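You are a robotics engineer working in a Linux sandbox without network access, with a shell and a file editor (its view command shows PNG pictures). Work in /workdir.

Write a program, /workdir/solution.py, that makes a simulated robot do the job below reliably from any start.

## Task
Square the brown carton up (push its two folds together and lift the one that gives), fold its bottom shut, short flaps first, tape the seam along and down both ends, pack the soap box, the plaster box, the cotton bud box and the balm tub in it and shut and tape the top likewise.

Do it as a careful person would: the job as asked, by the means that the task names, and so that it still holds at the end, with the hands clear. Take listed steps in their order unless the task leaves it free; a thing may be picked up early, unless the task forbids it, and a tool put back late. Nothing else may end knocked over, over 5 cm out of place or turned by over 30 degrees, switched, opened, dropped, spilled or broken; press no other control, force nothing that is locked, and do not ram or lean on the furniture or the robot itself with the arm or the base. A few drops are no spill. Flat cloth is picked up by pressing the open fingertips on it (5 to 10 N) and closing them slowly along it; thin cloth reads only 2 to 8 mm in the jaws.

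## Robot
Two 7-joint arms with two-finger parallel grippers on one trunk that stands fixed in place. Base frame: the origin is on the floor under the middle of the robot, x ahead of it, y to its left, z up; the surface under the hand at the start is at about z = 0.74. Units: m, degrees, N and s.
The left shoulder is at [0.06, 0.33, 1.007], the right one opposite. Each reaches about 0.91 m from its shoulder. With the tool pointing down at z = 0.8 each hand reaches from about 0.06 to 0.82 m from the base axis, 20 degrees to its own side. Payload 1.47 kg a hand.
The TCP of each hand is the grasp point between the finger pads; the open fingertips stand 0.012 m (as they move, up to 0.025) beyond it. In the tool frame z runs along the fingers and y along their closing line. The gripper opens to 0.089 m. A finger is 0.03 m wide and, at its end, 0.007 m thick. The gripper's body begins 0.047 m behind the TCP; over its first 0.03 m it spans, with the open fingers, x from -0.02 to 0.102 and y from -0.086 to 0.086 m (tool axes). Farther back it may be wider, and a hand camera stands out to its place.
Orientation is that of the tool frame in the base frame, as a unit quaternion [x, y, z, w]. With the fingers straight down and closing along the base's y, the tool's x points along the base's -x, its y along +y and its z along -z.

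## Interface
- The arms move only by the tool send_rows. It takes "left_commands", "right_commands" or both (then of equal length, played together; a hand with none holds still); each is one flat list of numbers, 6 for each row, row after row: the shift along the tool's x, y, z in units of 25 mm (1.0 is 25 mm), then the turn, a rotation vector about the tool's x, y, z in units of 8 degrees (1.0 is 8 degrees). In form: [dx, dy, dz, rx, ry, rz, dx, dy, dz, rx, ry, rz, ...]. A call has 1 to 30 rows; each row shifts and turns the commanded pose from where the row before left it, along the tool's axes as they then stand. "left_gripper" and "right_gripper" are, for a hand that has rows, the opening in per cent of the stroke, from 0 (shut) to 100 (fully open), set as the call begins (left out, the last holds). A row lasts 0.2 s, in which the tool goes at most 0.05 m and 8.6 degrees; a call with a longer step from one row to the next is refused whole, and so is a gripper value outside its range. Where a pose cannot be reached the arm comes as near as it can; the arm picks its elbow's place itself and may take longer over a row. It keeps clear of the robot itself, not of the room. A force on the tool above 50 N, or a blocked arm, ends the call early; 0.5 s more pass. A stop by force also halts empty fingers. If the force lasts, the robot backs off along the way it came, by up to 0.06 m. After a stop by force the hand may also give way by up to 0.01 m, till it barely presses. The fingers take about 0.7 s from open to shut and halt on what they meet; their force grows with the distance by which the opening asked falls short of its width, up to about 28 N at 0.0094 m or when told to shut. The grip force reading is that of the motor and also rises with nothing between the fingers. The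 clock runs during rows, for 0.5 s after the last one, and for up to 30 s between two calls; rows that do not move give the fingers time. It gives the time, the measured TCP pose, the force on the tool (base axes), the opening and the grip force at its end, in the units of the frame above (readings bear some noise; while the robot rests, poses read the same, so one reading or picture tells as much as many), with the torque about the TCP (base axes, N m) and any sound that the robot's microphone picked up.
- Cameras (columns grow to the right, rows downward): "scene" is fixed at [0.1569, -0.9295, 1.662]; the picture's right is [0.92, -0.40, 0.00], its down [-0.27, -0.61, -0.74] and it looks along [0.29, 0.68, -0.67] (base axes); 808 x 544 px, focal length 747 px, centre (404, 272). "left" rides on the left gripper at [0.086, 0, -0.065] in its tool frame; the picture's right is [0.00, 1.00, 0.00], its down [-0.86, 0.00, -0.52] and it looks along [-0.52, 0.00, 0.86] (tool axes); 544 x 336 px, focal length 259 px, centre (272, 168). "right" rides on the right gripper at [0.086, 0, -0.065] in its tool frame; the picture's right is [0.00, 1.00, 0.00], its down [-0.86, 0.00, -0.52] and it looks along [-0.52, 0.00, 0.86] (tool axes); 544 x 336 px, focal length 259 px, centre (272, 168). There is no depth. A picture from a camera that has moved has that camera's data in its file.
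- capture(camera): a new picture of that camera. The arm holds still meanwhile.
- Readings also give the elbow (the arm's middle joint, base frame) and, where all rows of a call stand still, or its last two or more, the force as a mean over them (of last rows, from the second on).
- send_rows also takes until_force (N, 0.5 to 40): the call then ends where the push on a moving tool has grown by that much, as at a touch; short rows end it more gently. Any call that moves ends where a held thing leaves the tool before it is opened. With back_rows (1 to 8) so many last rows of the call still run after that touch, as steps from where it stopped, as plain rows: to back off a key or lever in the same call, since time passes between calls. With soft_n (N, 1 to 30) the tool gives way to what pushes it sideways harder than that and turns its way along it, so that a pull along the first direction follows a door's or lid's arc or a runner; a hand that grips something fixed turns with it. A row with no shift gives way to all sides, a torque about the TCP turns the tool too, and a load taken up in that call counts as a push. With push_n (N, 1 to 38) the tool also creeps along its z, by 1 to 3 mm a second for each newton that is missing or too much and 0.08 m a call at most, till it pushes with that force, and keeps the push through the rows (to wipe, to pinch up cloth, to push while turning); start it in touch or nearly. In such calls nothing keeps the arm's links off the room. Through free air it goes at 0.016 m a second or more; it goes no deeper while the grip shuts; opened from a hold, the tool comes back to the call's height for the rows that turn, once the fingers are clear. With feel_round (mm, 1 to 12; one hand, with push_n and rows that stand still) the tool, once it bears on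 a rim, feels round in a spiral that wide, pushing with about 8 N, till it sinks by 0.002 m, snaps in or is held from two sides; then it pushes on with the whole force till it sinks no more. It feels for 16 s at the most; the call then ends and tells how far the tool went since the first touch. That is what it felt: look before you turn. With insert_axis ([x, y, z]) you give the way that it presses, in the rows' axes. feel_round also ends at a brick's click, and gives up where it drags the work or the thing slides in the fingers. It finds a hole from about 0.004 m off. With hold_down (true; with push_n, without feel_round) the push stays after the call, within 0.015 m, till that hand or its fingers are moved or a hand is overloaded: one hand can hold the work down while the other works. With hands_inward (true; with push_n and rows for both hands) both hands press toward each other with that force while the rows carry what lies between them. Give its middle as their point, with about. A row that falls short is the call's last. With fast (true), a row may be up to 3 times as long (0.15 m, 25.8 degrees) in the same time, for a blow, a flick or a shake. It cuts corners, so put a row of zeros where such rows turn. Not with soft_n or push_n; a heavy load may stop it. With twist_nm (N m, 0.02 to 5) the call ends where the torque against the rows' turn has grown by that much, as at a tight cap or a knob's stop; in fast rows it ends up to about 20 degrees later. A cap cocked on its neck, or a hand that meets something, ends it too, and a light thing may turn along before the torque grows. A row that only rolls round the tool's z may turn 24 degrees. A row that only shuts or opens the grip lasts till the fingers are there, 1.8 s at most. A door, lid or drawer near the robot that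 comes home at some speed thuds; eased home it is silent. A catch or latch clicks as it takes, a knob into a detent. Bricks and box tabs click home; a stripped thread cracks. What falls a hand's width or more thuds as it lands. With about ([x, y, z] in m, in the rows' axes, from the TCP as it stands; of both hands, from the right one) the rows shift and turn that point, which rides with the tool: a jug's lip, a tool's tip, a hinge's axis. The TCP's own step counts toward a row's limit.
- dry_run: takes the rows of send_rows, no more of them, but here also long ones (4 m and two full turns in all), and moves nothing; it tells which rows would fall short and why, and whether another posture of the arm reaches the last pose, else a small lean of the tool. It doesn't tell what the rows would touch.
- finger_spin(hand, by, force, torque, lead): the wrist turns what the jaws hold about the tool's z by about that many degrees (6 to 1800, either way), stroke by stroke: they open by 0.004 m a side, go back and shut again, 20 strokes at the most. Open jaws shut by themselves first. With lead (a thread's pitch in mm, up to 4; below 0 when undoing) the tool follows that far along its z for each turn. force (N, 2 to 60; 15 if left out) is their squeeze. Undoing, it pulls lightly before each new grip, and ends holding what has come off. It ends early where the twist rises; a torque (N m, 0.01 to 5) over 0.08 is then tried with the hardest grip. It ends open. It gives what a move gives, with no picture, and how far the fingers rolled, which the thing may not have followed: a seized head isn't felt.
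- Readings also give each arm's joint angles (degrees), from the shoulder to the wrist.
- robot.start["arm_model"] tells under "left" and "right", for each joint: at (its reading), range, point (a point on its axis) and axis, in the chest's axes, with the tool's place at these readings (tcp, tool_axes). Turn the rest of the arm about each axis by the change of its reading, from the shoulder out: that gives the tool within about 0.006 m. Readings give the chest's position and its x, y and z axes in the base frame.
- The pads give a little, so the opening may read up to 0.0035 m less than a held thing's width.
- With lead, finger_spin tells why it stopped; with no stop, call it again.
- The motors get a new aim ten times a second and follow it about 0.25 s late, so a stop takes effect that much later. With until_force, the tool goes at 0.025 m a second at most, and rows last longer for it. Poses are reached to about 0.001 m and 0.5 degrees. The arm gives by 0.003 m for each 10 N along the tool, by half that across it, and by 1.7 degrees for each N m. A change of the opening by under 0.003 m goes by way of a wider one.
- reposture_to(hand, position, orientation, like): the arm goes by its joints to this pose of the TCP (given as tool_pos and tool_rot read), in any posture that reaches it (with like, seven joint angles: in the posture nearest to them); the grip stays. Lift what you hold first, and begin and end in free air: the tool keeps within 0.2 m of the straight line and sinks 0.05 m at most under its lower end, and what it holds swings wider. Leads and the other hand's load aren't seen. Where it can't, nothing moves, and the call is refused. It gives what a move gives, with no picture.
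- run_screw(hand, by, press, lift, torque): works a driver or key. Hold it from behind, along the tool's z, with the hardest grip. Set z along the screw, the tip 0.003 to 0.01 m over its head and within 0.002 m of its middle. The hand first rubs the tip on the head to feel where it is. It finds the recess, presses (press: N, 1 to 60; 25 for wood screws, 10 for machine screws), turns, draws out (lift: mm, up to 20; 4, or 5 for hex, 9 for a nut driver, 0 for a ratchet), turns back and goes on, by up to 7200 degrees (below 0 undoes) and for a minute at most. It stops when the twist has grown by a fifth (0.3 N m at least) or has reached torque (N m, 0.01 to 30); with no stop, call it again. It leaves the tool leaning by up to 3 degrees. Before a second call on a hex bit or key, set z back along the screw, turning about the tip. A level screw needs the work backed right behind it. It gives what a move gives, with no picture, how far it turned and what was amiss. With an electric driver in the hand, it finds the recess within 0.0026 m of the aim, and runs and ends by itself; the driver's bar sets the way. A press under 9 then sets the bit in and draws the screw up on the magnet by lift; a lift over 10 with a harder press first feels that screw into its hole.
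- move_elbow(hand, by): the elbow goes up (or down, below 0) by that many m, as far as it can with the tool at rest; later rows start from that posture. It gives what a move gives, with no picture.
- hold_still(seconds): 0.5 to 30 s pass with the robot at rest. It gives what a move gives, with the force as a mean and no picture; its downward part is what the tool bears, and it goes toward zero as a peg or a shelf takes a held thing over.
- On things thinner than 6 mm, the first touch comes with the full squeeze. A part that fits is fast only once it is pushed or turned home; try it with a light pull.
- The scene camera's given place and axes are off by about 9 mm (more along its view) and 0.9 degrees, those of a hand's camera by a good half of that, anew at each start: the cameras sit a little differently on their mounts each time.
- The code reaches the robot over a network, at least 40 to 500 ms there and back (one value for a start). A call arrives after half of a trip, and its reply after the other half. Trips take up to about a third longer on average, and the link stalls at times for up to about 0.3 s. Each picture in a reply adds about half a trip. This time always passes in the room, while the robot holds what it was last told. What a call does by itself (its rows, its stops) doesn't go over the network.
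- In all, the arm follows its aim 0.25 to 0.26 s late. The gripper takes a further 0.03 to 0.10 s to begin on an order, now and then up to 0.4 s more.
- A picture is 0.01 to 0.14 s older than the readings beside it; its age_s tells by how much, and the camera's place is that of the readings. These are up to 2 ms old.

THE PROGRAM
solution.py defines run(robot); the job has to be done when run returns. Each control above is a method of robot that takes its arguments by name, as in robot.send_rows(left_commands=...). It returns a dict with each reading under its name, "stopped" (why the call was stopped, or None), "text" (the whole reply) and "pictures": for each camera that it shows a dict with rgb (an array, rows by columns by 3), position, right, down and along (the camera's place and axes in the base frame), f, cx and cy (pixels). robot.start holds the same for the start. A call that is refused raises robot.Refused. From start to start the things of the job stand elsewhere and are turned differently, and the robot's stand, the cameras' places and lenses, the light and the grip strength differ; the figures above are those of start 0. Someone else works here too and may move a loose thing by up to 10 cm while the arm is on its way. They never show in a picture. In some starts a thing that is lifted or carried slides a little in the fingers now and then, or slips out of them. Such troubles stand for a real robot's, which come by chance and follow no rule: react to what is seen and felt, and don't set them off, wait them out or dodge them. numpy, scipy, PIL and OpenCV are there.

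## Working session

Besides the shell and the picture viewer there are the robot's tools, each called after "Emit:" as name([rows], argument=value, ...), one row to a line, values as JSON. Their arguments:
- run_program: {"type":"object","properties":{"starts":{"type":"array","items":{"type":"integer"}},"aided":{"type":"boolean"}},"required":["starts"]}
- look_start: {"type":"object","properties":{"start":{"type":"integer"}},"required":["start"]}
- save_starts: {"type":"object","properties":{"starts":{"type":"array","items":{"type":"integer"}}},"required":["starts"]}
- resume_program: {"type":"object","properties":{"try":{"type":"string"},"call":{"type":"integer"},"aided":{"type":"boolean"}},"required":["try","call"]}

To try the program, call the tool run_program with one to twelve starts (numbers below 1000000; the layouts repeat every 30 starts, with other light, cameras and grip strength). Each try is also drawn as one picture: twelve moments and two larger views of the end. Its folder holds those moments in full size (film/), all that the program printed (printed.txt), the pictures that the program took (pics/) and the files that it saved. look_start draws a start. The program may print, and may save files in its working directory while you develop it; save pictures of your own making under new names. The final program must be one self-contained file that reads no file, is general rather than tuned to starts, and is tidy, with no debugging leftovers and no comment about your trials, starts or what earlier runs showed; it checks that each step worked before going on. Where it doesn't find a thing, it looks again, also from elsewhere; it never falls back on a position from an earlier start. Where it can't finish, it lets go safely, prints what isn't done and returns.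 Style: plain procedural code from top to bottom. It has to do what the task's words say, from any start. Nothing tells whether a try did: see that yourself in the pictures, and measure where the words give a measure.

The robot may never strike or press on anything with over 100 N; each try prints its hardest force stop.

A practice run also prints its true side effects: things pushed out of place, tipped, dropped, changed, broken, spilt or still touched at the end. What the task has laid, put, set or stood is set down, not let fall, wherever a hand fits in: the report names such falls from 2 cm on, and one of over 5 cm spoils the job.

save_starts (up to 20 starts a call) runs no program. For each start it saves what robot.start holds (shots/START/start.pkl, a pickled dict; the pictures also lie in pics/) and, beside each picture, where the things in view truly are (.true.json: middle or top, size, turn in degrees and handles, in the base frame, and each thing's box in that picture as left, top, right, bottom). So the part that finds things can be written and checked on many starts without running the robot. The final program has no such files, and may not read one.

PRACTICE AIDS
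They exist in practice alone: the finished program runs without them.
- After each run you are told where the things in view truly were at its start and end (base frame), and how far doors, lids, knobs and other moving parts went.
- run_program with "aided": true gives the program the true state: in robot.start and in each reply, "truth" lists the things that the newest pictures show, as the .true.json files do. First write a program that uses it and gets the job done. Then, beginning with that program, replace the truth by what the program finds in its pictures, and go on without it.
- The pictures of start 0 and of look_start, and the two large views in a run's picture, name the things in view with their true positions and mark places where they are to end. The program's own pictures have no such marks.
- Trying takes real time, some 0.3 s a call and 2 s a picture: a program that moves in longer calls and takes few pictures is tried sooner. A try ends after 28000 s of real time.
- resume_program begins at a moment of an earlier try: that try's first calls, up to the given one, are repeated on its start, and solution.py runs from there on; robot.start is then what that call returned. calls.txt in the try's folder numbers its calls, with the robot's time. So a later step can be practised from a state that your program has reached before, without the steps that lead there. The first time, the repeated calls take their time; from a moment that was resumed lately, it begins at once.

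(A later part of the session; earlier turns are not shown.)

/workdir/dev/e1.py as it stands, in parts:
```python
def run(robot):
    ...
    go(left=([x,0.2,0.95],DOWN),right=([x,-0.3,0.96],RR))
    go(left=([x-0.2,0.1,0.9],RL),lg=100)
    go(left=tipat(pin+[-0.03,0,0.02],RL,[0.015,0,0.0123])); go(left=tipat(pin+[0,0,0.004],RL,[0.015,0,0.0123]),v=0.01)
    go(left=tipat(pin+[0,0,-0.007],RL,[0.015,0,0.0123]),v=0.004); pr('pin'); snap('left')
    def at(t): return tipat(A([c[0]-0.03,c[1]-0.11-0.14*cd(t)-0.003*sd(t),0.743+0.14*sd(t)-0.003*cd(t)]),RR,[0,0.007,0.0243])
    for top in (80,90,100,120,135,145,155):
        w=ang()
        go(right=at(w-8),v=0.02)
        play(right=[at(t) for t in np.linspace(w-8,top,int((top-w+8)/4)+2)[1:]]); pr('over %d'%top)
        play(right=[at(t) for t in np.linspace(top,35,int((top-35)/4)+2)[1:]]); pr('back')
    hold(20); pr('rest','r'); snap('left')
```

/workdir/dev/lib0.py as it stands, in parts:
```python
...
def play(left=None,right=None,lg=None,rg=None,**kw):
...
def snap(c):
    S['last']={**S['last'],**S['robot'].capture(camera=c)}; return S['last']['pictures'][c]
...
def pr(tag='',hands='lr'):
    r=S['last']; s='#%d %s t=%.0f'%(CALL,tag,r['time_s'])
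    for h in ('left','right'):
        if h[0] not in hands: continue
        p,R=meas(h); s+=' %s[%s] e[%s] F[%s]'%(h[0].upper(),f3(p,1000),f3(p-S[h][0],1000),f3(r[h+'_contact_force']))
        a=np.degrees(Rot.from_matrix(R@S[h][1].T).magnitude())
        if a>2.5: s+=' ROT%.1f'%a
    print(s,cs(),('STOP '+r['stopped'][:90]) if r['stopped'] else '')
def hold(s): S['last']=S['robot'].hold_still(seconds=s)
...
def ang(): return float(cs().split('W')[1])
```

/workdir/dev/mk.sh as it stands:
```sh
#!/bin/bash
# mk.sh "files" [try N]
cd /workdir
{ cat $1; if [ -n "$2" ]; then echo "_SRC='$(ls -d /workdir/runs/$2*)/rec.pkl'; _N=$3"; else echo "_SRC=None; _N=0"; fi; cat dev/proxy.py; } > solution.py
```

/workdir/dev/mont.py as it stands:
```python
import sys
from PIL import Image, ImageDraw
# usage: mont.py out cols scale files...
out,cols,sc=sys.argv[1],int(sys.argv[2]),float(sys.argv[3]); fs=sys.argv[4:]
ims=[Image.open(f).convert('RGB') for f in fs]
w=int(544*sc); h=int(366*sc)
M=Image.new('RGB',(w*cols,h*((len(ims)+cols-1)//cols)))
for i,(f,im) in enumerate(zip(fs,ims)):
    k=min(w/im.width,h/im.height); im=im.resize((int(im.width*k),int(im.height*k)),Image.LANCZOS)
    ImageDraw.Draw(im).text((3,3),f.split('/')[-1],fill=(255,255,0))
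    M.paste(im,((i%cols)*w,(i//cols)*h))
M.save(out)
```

Emit:
resume_program(try="010_start5", call=28, aided=true)

```text
start 5: the program ran to its end; ended at 192 s after 30 calls; force stops 1, the hardest at 51 N; side effects: none; picture: runs/015_start5/film.png
truly, at the start (base frame, m): brown carton middle [0.571, -0.005, 0.742], turned -90.0 degrees; soap box middle [0.524, 0.305, 0.761], turned -90.0 degrees; brown carton inside top [0.526, -0.005, 0.818], turned -90.0 degrees; plaster box middle [0.524, 0.215, 0.759], turned -90.0 degrees; cotton bud box middle [0.646, 0.305, 0.763], turned -90.0 degrees; balm tub middle [0.646, 0.215, 0.762], turned -90.0 degrees; brown carton back bottom flap middle [0.482, -0.155, 0.751], turned to 0.0 degrees (shut 90.0, open 0.0); brown carton right bottom flap middle [0.486, -0.19, 0.744], turned to -0.0 degrees (shut 90.0, open 0.0); brown carton front bottom flap middle [0.482, -0.005, 0.742], turned to 0.0 degrees (shut 90.0, open 0.0); brown carton left bottom flap middle [0.486, 0.03, 0.748], turned to 0.0 degrees (shut 90.0, open 0.0); brown carton back wall middle [0.571, -0.155, 0.751], turned to 178.0 degrees (shut 90.0, open 0.0); brown carton right wall middle [0.571, -0.19, 0.744], turned to 2.0 degrees (shut 90.0, open 0.0); goods board middle [0.586, 0.26, 0.744], turned -90.0 degrees; brown carton left wall middle [0.571, 0.03, 0.748], turned to 2.0 degrees (shut 90.0, open 0.0); brown carton back top flap middle [0.66, -0.155, 0.751], turned to 0.0 degrees (shut 90.0, open 0.0); brown carton right top flap middle [0.656, -0.19, 0.744], turned to -0.0 degrees (shut 90.0, open 0.0)
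truly, at the end (base frame, m): brown carton middle [0.592, 0.023, 0.742], turned -86.0 degrees; soap box middle [0.524, 0.305, 0.761], turned -90.0 degrees; cotton bud box middle [0.646, 0.305, 0.763], turned -90.0 degrees; brown carton front bottom flap middle [0.503, 0.017, 0.742], turned to 0.1 degrees (shut 90.0, open 0.0); brown carton right bottom flap middle [0.515, -0.094, 0.818], turned to 1.5 degrees (shut 90.0, open 0.0); brown carton back bottom flap middle [0.504, 0.016, 0.896], turned to -1.1 degrees (shut 90.0, open 0.0); brown carton left bottom flap middle [0.5, 0.131, 0.819], turned to -3.3 degrees (shut 90.0, open 0.0); brown carton right wall middle [0.6, -0.089, 0.819], turned to 89.8 degrees (shut 90.0, open 0.0); red tape gun middle [0.642, -0.423, 0.769], turned 8.0 degrees; brown carton back wall middle [0.592, 0.022, 0.895], turned to 90.2 degrees (shut 90.0, open 0.0); brown carton left wall middle [0.584, 0.134, 0.819], turned to 89.8 degrees (shut 90.0, open 0.0); brown carton front top flap middle [0.681, 0.029, 0.742], turned to 0.9 degrees (shut 90.0, open 0.0); brown carton right top flap middle [0.685, -0.083, 0.818], turned to -0.0 degrees (shut 90.0, open 0.0); brown carton back top flap middle [0.681, 0.029, 0.895], turned to 0.0 degrees (shut 90.0, open 0.0); brown carton left top flap middle [0.669, 0.14, 0.819], turned to 0.0 degrees (shut 90.0, open 0.0); goods board middle [0.586, 0.26, 0.744], turned -90.0 degrees
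truly, parts that move: brown carton back bottom flap turns from 90 (shut) to 0 (open) degrees: 0 at the start, -7.8 to 0 on the way, -1.1 at the end; brown carton right bottom flap turns from 90 (shut) to 0 (open) degrees: -0 at the start, -0 to 1.8 on the way, 1.5 at the end; brown carton front bottom flap turns from 90 (shut) to 0 (open) degrees: 0 at the start, -1.7 to 0.5 on the way, 0.1 at the end; brown carton left bottom flap turns from 90 (shut) to 0 (open) degrees: 0 at the start, -15.8 to 0.1 on the way, -3.3 at the end; brown carton back wall turns from 90 (shut) to 0 (open) degrees: 178 at the start, 45 to 178 on the way, 90.2 at the end; brown carton right wall turns from 90 (shut) to 0 (open) degrees: 2 at the start, 2 to 135.1 on the way, 89.8 at the end; brown carton left wall turns from 90 (shut) to 0 (open) degrees: 2 at the start, 2 to 135.1 on the way, 89.8 at the end; brown carton back top flap turns from 90 (shut) to 0 (open) degrees: 0 at the start, 0 to 0 on the way, 0 at the end
```

```bash
cd /workdir; tail -n +26 runs/015*/log.txt | sed 's/G\[.*t0 //';  python3 dev/mont.py tmp/a.png 3 1.1 $(ls runs/015*/pics/*left.png | tail -2) runs/015*/film/10*
```

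```text
#28 hold t=86 L[578,115,766] e[1,-1,1] F[0,-0,-0] R[574,-112,969] e[-2,-1,1] F[0,-1,0] C[0.578,-0.047,0.742] y-89 t0 W65.1 
#33 pin t=95 L[463,-13,761] e[1,-1,7] F[-3,2,14] R[572,-301,959] e[1,-1,-1] F[0,0,0] C[0.582,-0.048,0.742] y-91 t0 W63.9 
#36 over 80 t=100 L[463,-13,761] e[1,-1,7] F[-2,2,14] R[548,-203,898] e[0,-0,1] F[-0,0,-0] C[0.583,-0.048,0.742] y-91 t0 W81.4 
#37 back t=103 L[463,-13,761] e[1,-1,7] F[-2,2,13] R[549,-296,841] e[1,-4,3] F[-2,-6,5] C[0.583,-0.047,0.742] y-90 t0 bb:-1 lb:-13 W38.3 
#39 over 90 t=108 L[463,-13,761] e[2,-1,7] F[-2,2,14] R[549,-179,902] e[1,-1,1] F[0,-0,3] C[0.583,-0.046,0.742] y-90 t0 bb:-1 W90.0 
#40 back t=112 L[463,-13,761] e[2,-1,7] F[-2,1,14] R[549,-296,841] e[1,-4,2] F[-2,-7,6] C[0.583,-0.046,0.742] y-90 t0 bb:-1 lb:-13 W37.9 
#42 over 100 t=117 L[464,-12,761] e[2,-1,7] F[-1,0,12] R[549,-155,901] e[1,-1,2] F[-0,-0,4] C[0.584,-0.046,0.742] y-90 t0 bb:-1 lb:-3 W98.6 
#43 back t=121 L[464,-13,761] e[2,-1,7] F[-1,2,13] R[548,-295,841] e[1,-4,2] F[-1,-6,6] C[0.584,-0.046,0.742] y-90 t0 bb:-1 lb:-13 W37.8 
#45 over 120 t=127 L[464,-12,761] e[2,-0,6] F[-1,1,14] R[549,-108,882] e[1,-0,-1] F[-1,-1,1] C[0.584,-0.045,0.742] y-90 t0 bb:-1 lb:-4 W119.3 
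#46 back t=132 L[464,-12,761] e[2,-1,6] F[-0,2,12] R[549,-293,838] e[1,-2,-0] F[0,0,0] C[0.584,-0.045,0.742] y-90 t0 bb:-1 lb:-4 W65.7 
#48 over 135 t=139 L[464,-12,762] e[2,-0,7] F[-2,2,13] R[548,-78,861] e[0,-0,-0] F[1,-0,4] C[0.584,-0.045,0.742] y-90 t0 bb:-7 fb:-1 lb:-4 W134.8 
#49 back t=145 L[464,-13,761] e[2,-1,7] F[-0,2,13] R[548,-292,837] e[0,-1,-1] F[1,-0,0] C[0.584,-0.045,0.742] y-90 t0 bb:-1 ft:1 lb:-4 W77.4 
#51 over 145 t=151 L[465,-10,761] e[3,2,6] F[2,3,12] R[554,-69,860] e[6,-7,16] F[-5,-18,30] C[0.589,-0.035,0.742] y-87 t0 bb:-8 ft:1 lb:-3 rb:2 W135.1 
#52 back t=157 L[465,-10,760] e[3,2,6] F[2,4,13] R[549,-292,838] e[1,0,-0] F[0,0,1] C[0.589,-0.035,0.742] y-87 t1 bb:-1 fb:-2 ft:1 lb:-3 rb:2 W132.9 
#54 over 155 t=163 L[464,-14,758] e[2,-2,4] F[-1,0,2] R[555,-53,850] e[0,0,0] F[-0,0,0] C[0.594,0.01,0.742] y-83 t0 bb:-1 ft:1 lb:-3 rb:2 W129.8 STOP stopped in row 8 (right hand): the force on the tool passed its limit at 51 N (the reading
#56 back t=170 L[464,-13,759] e[2,-1,4] F[-1,1,3] R[549,-294,838] e[1,-3,-0] F[1,-1,0] C[0.592,0.023,0.742] y-86 t0 bb:-1 ft:1 lb:-3 rb:2 W89.8 
#57 rest t=191 R[549,-294,838] e[1,-3,0] F[-1,-0,1] C[0.592,0.023,0.742] y-86 t0 bb:-1 ft:1 lb:-3 rb:2 W89.8 
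```

View /workdir/tmp/a.png

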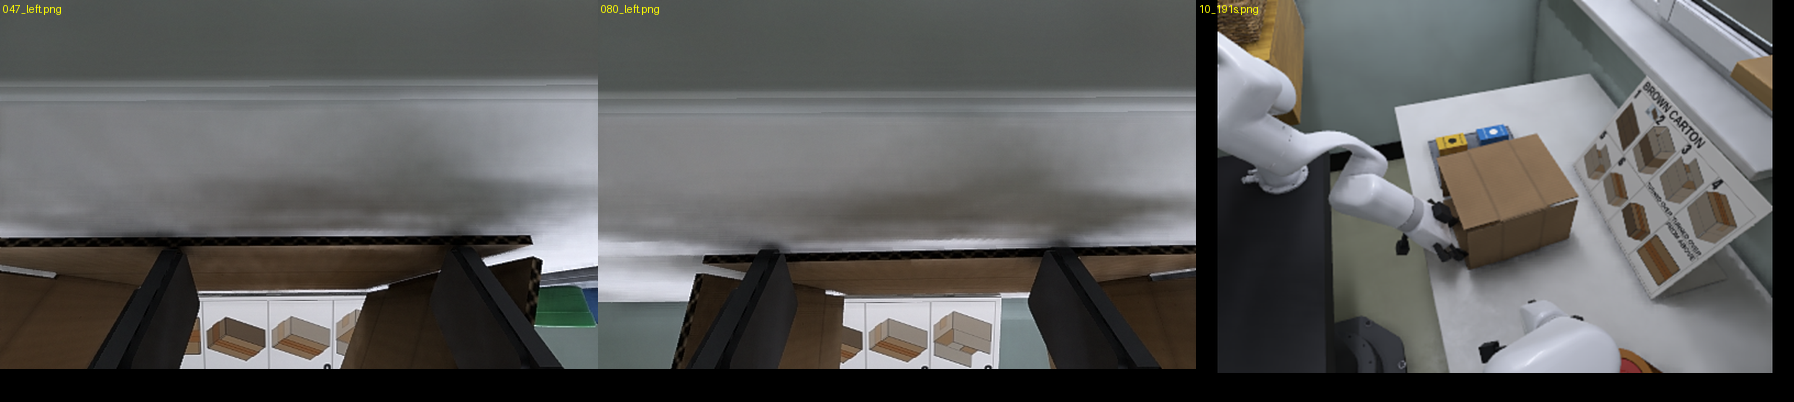

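```bash
cd /workdir; python3 - <<'E'
s=open('/workdir/dev/e1.py').read()
s=s.replace("pr('over %d'%top)\n","pr('over %d'%top)\n        if top==120: break\n")
s=s[:s.index("    hold(20); pr('rest','r'); snap('left')")]+'''
    for top,secs in ((120,10),(120,30),(120,30),(110,30),(130,0),(130,10)):
        w=ang()
        play(right=[at(t) for t in np.linspace(w-2,top,int((top-w+8)/4)+2)[1:]])
        if secs: hold(secs)
        pr('held %d %d'%(top,secs),'r')
        play(right=[at(t) for t in np.linspace(top,62,int((top-62)/3)+2)[1:]]); pr('back','r')
        hold(3); pr('rest','r')
        play(right=[at(t) for t in np.linspace(62,ang()-2,8)[1:]])
    play(right=[at(t) for t in np.linspace(ang()-2,62,8)[1:]])
    hold(30); pr('rest','r')
'''
open('/workdir/dev/e1.py','w').write(s)
E
dev/mk.sh "dev/lib0.py dev/e1.py" 015 45
```

```text
(no output)
```

Emit:
resume_program(try="015_start5", call=45, aided=true)

```text
start 5: the program ran to its end; ended at 360 s after 31 calls; force stops 0; side effects: carton front bottom is still touched; picture: runs/016_start5/film.png
truly, at the start (base frame, m): brown carton middle [0.571, -0.005, 0.742], turned -90.0 degrees; soap box middle [0.524, 0.305, 0.761], turned -90.0 degrees; brown carton inside top [0.526, -0.005, 0.818], turned -90.0 degrees; plaster box middle [0.524, 0.215, 0.759], turned -90.0 degrees; cotton bud box middle [0.646, 0.305, 0.763], turned -90.0 degrees; balm tub middle [0.646, 0.215, 0.762], turned -90.0 degrees; brown carton back bottom flap middle [0.482, -0.155, 0.751], turned to 0.0 degrees (shut 90.0, open 0.0); brown carton right bottom flap middle [0.486, -0.19, 0.744], turned to -0.0 degrees (shut 90.0, open 0.0); brown carton front bottom flap middle [0.482, -0.005, 0.742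], turned to 0.0 degrees (shut 90.0, open 0.0); brown carton left bottom flap middle [0.486, 0.03, 0.748], turned to 0.0 degrees (shut 90.0, open 0.0); brown carton back wall middle [0.571, -0.155, 0.751], turned to 178.0 degrees (shut 90.0, open 0.0); brown carton right wall middle [0.571, -0.19, 0.744], turned to 2.0 degrees (shut 90.0, open 0.0); goods board middle [0.586, 0.26, 0.744], turned -90.0 degrees; brown carton left wall middle [0.571, 0.03, 0.748], turned to 2.0 degrees (shut 90.0, open 0.0); brown carton back top flap middle [0.66, -0.155, 0.751], turned to 0.0 degrees (shut 90.0, open 0.0); brown carton right top flap middle [0.656, -0.19, 0.744], turned to -0.0 degrees (shut 90.0, open 0.0)
truly, at the end (base frame, m): brown carton middle [0.584, -0.046, 0.742], turned -90.0 degrees; soap box middle [0.524, 0.305, 0.761], turned -90.0 degrees; plaster box middle [0.524, 0.215, 0.759], turned -90.0 degrees; cotton bud box middle [0.646, 0.305, 0.763], turned -90.0 degrees; balm tub middle [0.646, 0.215, 0.762], turned -90.0 degrees; brown carton front bottom flap middle [0.495, -0.046, 0.742], turned to -0.1 degrees (shut 90.0, open 0.0); brown carton left bottom flap middle [0.499, 0.06, 0.819], turned to -3.4 degrees (shut 90.0, open 0.0); brown carton right wall middle [0.585, -0.165, 0.818], turned to 83.9 degrees (shut 90.0, open 0.0); brown carton right bottom flap middle [0.5, -0.166, 0.818], turned to 0.0 degrees (shut 90.0, open 0.0); brown carton back bottom flap middle [0.496, -0.062, 0.895], turned to -1.2 degrees (shut 90.0, open 0.0); brown carton left wall middle [0.584, 0.058, 0.818], turned to 83.9 degrees (shut 90.0, open 0.0); brown carton right top flap middle [0.67, -0.165, 0.818], turned to -0.0 degrees (shut 90.0, open 0.0); brown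 carton back wall middle [0.584, -0.061, 0.895], turned to 96.1 degrees (shut 90.0, open 0.0); brown carton front top flap middle [0.673, -0.045, 0.742], turned to 0.3 degrees (shut 90.0, open 0.0); brown carton back top flap middle [0.673, -0.061, 0.895], turned to 0.0 degrees (shut 90.0, open 0.0); brown carton left top flap middle [0.669, 0.059, 0.818], turned to -0.0 degrees (shut 90.0, open 0.0)
truly, parts that move: brown carton back bottom flap turns from 90 (shut) to 0 (open) degrees: 0 at the start, -2.8 to 0 on the way, -1.2 at the end; brown carton right bottom flap turns from 90 (shut) to 0 (open) degrees: -0 at the start, -0 to -0 on the way, 0 at the end; brown carton front bottom flap turns from 90 (shut) to 0 (open) degrees: 0 at the start, -0.7 to 0.5 on the way, -0.1 at the end; brown carton left bottom flap turns from 90 (shut) to 0 (open) degrees: 0 at the start, -15.8 to 0.1 on the way, -3.4 at the end; brown carton back wall turns from 90 (shut) to 0 (open) degrees: 178 at the start, 50.6 to 178 on the way, 96.1 at the end; brown carton right wall turns from 90 (shut) to 0 (open) degrees: 2 at the start, 2 to 129.4 on the way, 83.9 at the end; brown carton left wall turns from 90 (shut) to 0 (open) degrees: 2 at the start, 2 to 129.4 on the way, 83.9 at the end; brown carton back top flap turns from 90 (shut) to 0 (open) degrees: 0 at the start, 0 to 0 on the way, 0 at the end
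```

```bash
cd /workdir; tail -n +34 runs/016*/log.txt | sed 's/G\[.*t0 //; s/C\[.*t0 //'
```

```text
#45 over 120 t=127 L[464,-12,761] e[2,-0,6] F[-1,1,14] R[549,-108,882] e[1,-0,-1] F[-1,-1,1] bb:-1 lb:-4 W119.3 
#47 held 120 10 t=140 R[549,-110,883] e[1,-2,-0] F[0,-1,1] bb:-1 lb:-4 W118.6 
#48 back t=144 R[548,-244,882] e[1,-0,-0] F[0,0,-0] bb:-1 lb:-4 W66.6 
#49 rest t=148 R[548,-244,882] e[0,0,-0] F[0,0,0] bb:-1 lb:-4 W66.5 
#52 held 120 30 t=185 R[548,-110,884] e[-0,-2,1] F[-0,-1,-1] bb:-1 lb:-4 W118.3 
#53 back t=190 R[549,-244,884] e[1,-1,1] F[0,-1,-1] bb:-1 lb:-4 W66.6 
#54 rest t=193 R[549,-244,884] e[1,-0,1] F[0,-0,-0] bb:-1 lb:-4 W66.5 
#57 held 120 30 t=230 R[549,-108,884] e[1,-0,1] F[0,-1,1] bb:-1 lb:-4 W119.0 
#58 back t=235 R[547,-246,884] e[-1,-2,1] F[-0,-1,1] bb:-1 lb:-4 W62.7 
#59 rest t=239 R[548,-246,884] e[-0,-2,1] F[-1,-2,2] bb:-1 lb:-4 W62.9 
#62 held 110 30 t=275 R[548,-132,892] e[0,-2,-1] F[-1,-0,-1] bb:-1 lb:-4 W108.6 
#63 back t=280 R[548,-244,882] e[0,-1,-1] F[-0,-1,0] bb:-1 lb:-4 W67.0 
#64 rest t=283 R[548,-244,882] e[0,-0,-1] F[-0,-0,-0] bb:-1 lb:-4 W67.0 
#66 held 130 0 t=290 R[549,-89,870] e[1,-2,0] F[-1,-1,1] bb:-2 fb:-1 lb:-4 W129.0 
#67 back t=295 R[547,-246,880] e[-1,-2,-2] F[-0,-1,-0] bb:-1 lb:-4 W72.4 
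#68 rest t=299 R[547,-245,881] e[-1,-2,-2] F[-1,-0,0] bb:-1 lb:-4 W72.3 
#71 held 130 10 t=316 R[548,-88,870] e[-0,-1,-0] F[1,-1,0] bb:-3 fb:-1 lb:-4 W129.4 
#72 back t=321 R[548,-245,882] e[-0,-2,-1] F[0,0,0] bb:-1 lb:-4 W84.0 
#73 rest t=325 R[548,-245,882] e[0,-1,-1] F[-0,0,0] bb:-1 lb:-4 W84.0 
#76 rest t=360 R[548,-245,884] e[-0,-1,1] F[1,-0,0] bb:-1 lb:-3 W83.9 
```

```bash
cd /workdir; ls; cat dev/lib0.py; cat dev/mk.sh; cat dev/proxy.py
```

```text
dev
pics
runs
shots
solution.py
start0
tmp
import numpy as np, cv2, time, pickle
from scipy.spatial.transform import Rotation as Rot
np.set_printoptions(precision=4, suppress=True, linewidth=160)
A=np.array
S={}
def init(robot):
    S['robot']=robot; S['last']=robot.start
    for h in ('left','right'): S[h]=meas(h)
def meas(h):
    r=S['last']; return A(r[h+'_tool_pos'],float), Rot.from_quat(r[h+'_tool_rot']).as_matrix()
def RZ(d): return Rot.from_euler('z',d,degrees=True).as_matrix()
def RY(d): return Rot.from_euler('y',d,degrees=True).as_matrix()
def RX(d): return Rot.from_euler('x',d,degrees=True).as_matrix()
DOWN=np.diag([-1.,1,-1])
def steps(a,b,v,w):
    rv=Rot.from_matrix(a[1].T@b[1]).as_rotvec()
    return int(max(1,np.ceil(np.linalg.norm(b[0]-a[0])/v),np.ceil(np.degrees(np.linalg.norm(rv))/w)))
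def interp(a,b,n):
    rv=Rot.from_matrix(a[1].T@b[1]).as_rotvec()
    return [(a[0]+(b[0]-a[0])*k/n,a[1]@Rot.from_rotvec(rv*k/n).as_matrix()) for k in range(1,n+1)]
def rows(a,path):
    out=[]
    for b in path:
        out+=list(a[1].T@(b[0]-a[0])/0.025)+list(np.degrees(Rot.from_matrix(a[1].T@b[1]).as_rotvec())/8); a=b
    return [float(x) for x in out]
def show(tag=''):
    r=S['last']
    print(tag,'t=%.1f'%r['time_s'],'stop=',r['stopped'])
    for h in ('left','right'):
        p,R=meas(h)
        print('   ',h,p,'err',(p-S[h][0])*1000,np.degrees(Rot.from_matrix(R@S[h][1].T).as_rotvec()).round(1),'F',r[h+'_contact_force'],'M',r[h+'_moment'],'w',r[h+'_width'],r[h+'_gripper_force'])
def play(left=None,right=None,lg=None,rg=None,**kw):
    n=len(left or right)
    for i in range(0,n,30):
        a=dict(kw)
        for h,p,g in (('left',left,lg),('right',right,rg)):
            if p:
                a[h+'_commands']=rows(S[h],p[i:i+30]); S[h]=p[i:i+30][-1]
                if g is not None: a[h+'_gripper']=float(g)
        S['last']=S['robot'].send_rows(**a)
        if S['last']['stopped']:
            for h,p in (('left',left),('right',right)):
                if p: S[h]=meas(h)
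            break
    return S['last']
def go(left=None,right=None,v=0.04,w=8,n=1,**kw):
    tg={}
    for h,t in (('left',left),('right',right)):
        if t is not None:
            tg[h]=(A(t[0],float),t[1] if t[1] is not None else S[h][1]); n=max(n,steps(S[h],tg[h],v,w))
    return play(**{h:interp(S[h],t,n) for h,t in tg.items()},**kw)
def truth(pat=''):
    for t in S['last'].get('truth',[]):
        if pat in t['name']: print('      ',{k:v for k,v in t.items() if k not in('box','handles','moves','shut_open')})
CAM_P=A([0.086,0,-0.065]); CAM_R=A([[0,1,0],[-0.8565,0,-0.5163],[-0.5163,0,0.8565]]).T
def campose(target,direction,dist,right):
    a=A(direction,float); a/=np.linalg.norm(a); r=A(right,float); r-=a*(r@a); r/=np.linalg.norm(r); d=np.cross(a,r)
    Rc=np.c_[r,d,a]; R=Rc@CAM_R.T; u,_,vt=np.linalg.svd(R); R=u@vt
    return A(target)-a*dist-R@CAM_P,R
def snap(c):
    S['last']={**S['last'],**S['robot'].capture(camera=c)}; return S['last']['pictures'][c]
import builtins
LOG=open('log.txt','w')
def print(*a,**k):
    builtins.print(*a,file=LOG,**k); LOG.flush()
def tool(z,x):
    z=A(z,float); z/=np.linalg.norm(z); x=A(x,float); x-=z*(x@z); x/=np.linalg.norm(x); return np.c_[x,np.cross(z,x),z]
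def sd(d): return np.sin(np.radians(d))
def cd(d): return np.cos(np.radians(d))
def T(name):
    for t in S['last'].get('truth',[]):
        if t['name']==name: return t
CALL=0
def cs():
    o=[]; w=None
    for t in S['last'].get('truth',[]):
        n=t['name']
        if n=='brown carton': o.append('C%s y%g t%s'%(str(t['centre']).replace(' ',''),t['yaw'],t['tilt']))
        elif n=='red tape gun': o.append('G%s y%g t%s'%(str(t['centre']).replace(' ',''),t['yaw'],t['tilt']))
        elif 'wall' in n: w=180-t['now'] if 'back' in n else t['now']
        elif 'now' in t and abs(t['now'])>0.5: o.append(''.join(x[0] for x in n.split()[2:4])+':%.0f'%t['now'])
    return ' '.join(sorted(o))+(' W%.1f'%w if w is not None else '')
def f3(p,k=1): return ','.join('%.0f'%(x*k) for x in p)
def pr(tag='',hands='lr'):
    r=S['last']; s='#%d %s t=%.0f'%(CALL,tag,r['time_s'])
    for h in ('left','right'):
        if h[0] not in hands: continue
        p,R=meas(h); s+=' %s[%s] e[%s] F[%s]'%(h[0].upper(),f3(p,1000),f3(p-S[h][0],1000),f3(r[h+'_contact_force']))
        a=np.degrees(Rot.from_matrix(R@S[h][1].T).magnitude())
        if a>2.5: s+=' ROT%.1f'%a
    print(s,cs(),('STOP '+r['stopped'][:90]) if r['stopped'] else '')
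def hold(s): S['last']=S['robot'].hold_still(seconds=s)
Z=A([0,0,1.]); X=A([1.,0,0]); Y=A([0,1.,0])
ROLLER=A([0.1415,-0.0505,0])
def gunpose(C,t,beta,grip):
    gx=-(cd(beta)*t+sd(beta)*Z); gy=-sd(beta)*t+cd(beta)*Z; G=np.c_[gx,gy,np.cross(gx,gy)]
    return A(C)+G@(grip[0]-ROLLER),G@grip[1]
def fm(h='right'):
    r=S['last']; print('      F',r[h+'_contact_force'],'M',r[h+'_moment'],'w',r[h+'_width'],r[h+'_gripper_force'],'q',r[h+'_joint angles'],[l for l in r['text'].split('\n') if 'ound' in l or 'heard' in l])
def repo(h,t,like=None):
    kw={} if like is None else {'like':[float(x) for x in like]}
    S['last']=S['robot'].reposture_to(hand=h,position=[float(x) for x in t[0]],orientation=[float(x) for x in Rot.from_matrix(t[1]).as_quat()],**kw); S[h]=t
def tipz(w): return float(np.interp(w,[0,.0127,.036,.0623,.089],[.0243,.0251,.0246,.0208,.0123]))
def tipat(P,R,off): return A(P)-R@A(off,float),R
def ang(): return float(cs().split('W')[1])
#!/bin/bash
# mk.sh "files" [try N]
cd /workdir
{ cat $1; if [ -n "$2" ]; then echo "_SRC='$(ls -d /workdir/runs/$2*)/rec.pkl'; _N=$3"; else echo "_SRC=None; _N=0"; fi; cat dev/proxy.py; } > solution.py

# ---- practice-only wrapper: records replies, replays them when resuming ----
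import pickle as _pk, builtins as _bi, traceback as _tb
class _Proxy:
    def __init__(s,robot,src,n):
        s.r=robot; s.Refused=robot.Refused; s.n=n; s.i=0; s.f=open('rec.pkl','wb'); s.old=[]
        if src:
            with open(src,'rb') as f:
                try:
                    while True: s.old.append(_pk.load(f))
                except EOFError: pass
            s.start=s.old.pop(0)
        else: s.start=robot.start
        _pk.dump(s.start,s.f); s.warned=0
    def __getattr__(s,name):
        def call(**kw):
            s.i+=1; globals()['CALL']=s.i
            if s.i<=s.n:
                nm,k,rep=s.old[s.i-1]
                same=nm==name and k.keys()==kw.keys() and all((np.shape(k[a])==np.shape(kw[a]) and np.allclose(k[a],kw[a],atol=0.04)) if not isinstance(k[a],str) else k[a]==kw[a] for a in k)
                if not same and s.warned<3: s.warned+=1; _bi.print('REPLAY MISMATCH at call',s.i,nm,name)
                kw=k; name_=nm
            else:
                name_=name
                try: rep=getattr(s.r,name)(**kw)
                except s.Refused as e: rep=('refused',str(e))
            _pk.dump((name_,kw,rep),s.f); s.f.flush()
            if isinstance(rep,tuple): raise s.Refused(rep[1])
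            return rep
        return call
_run=run
def run(robot):
    try: _run(_Proxy(robot,_SRC,_N))
    except Exception: _bi.print(_tb.format_exc()[-900:])
```

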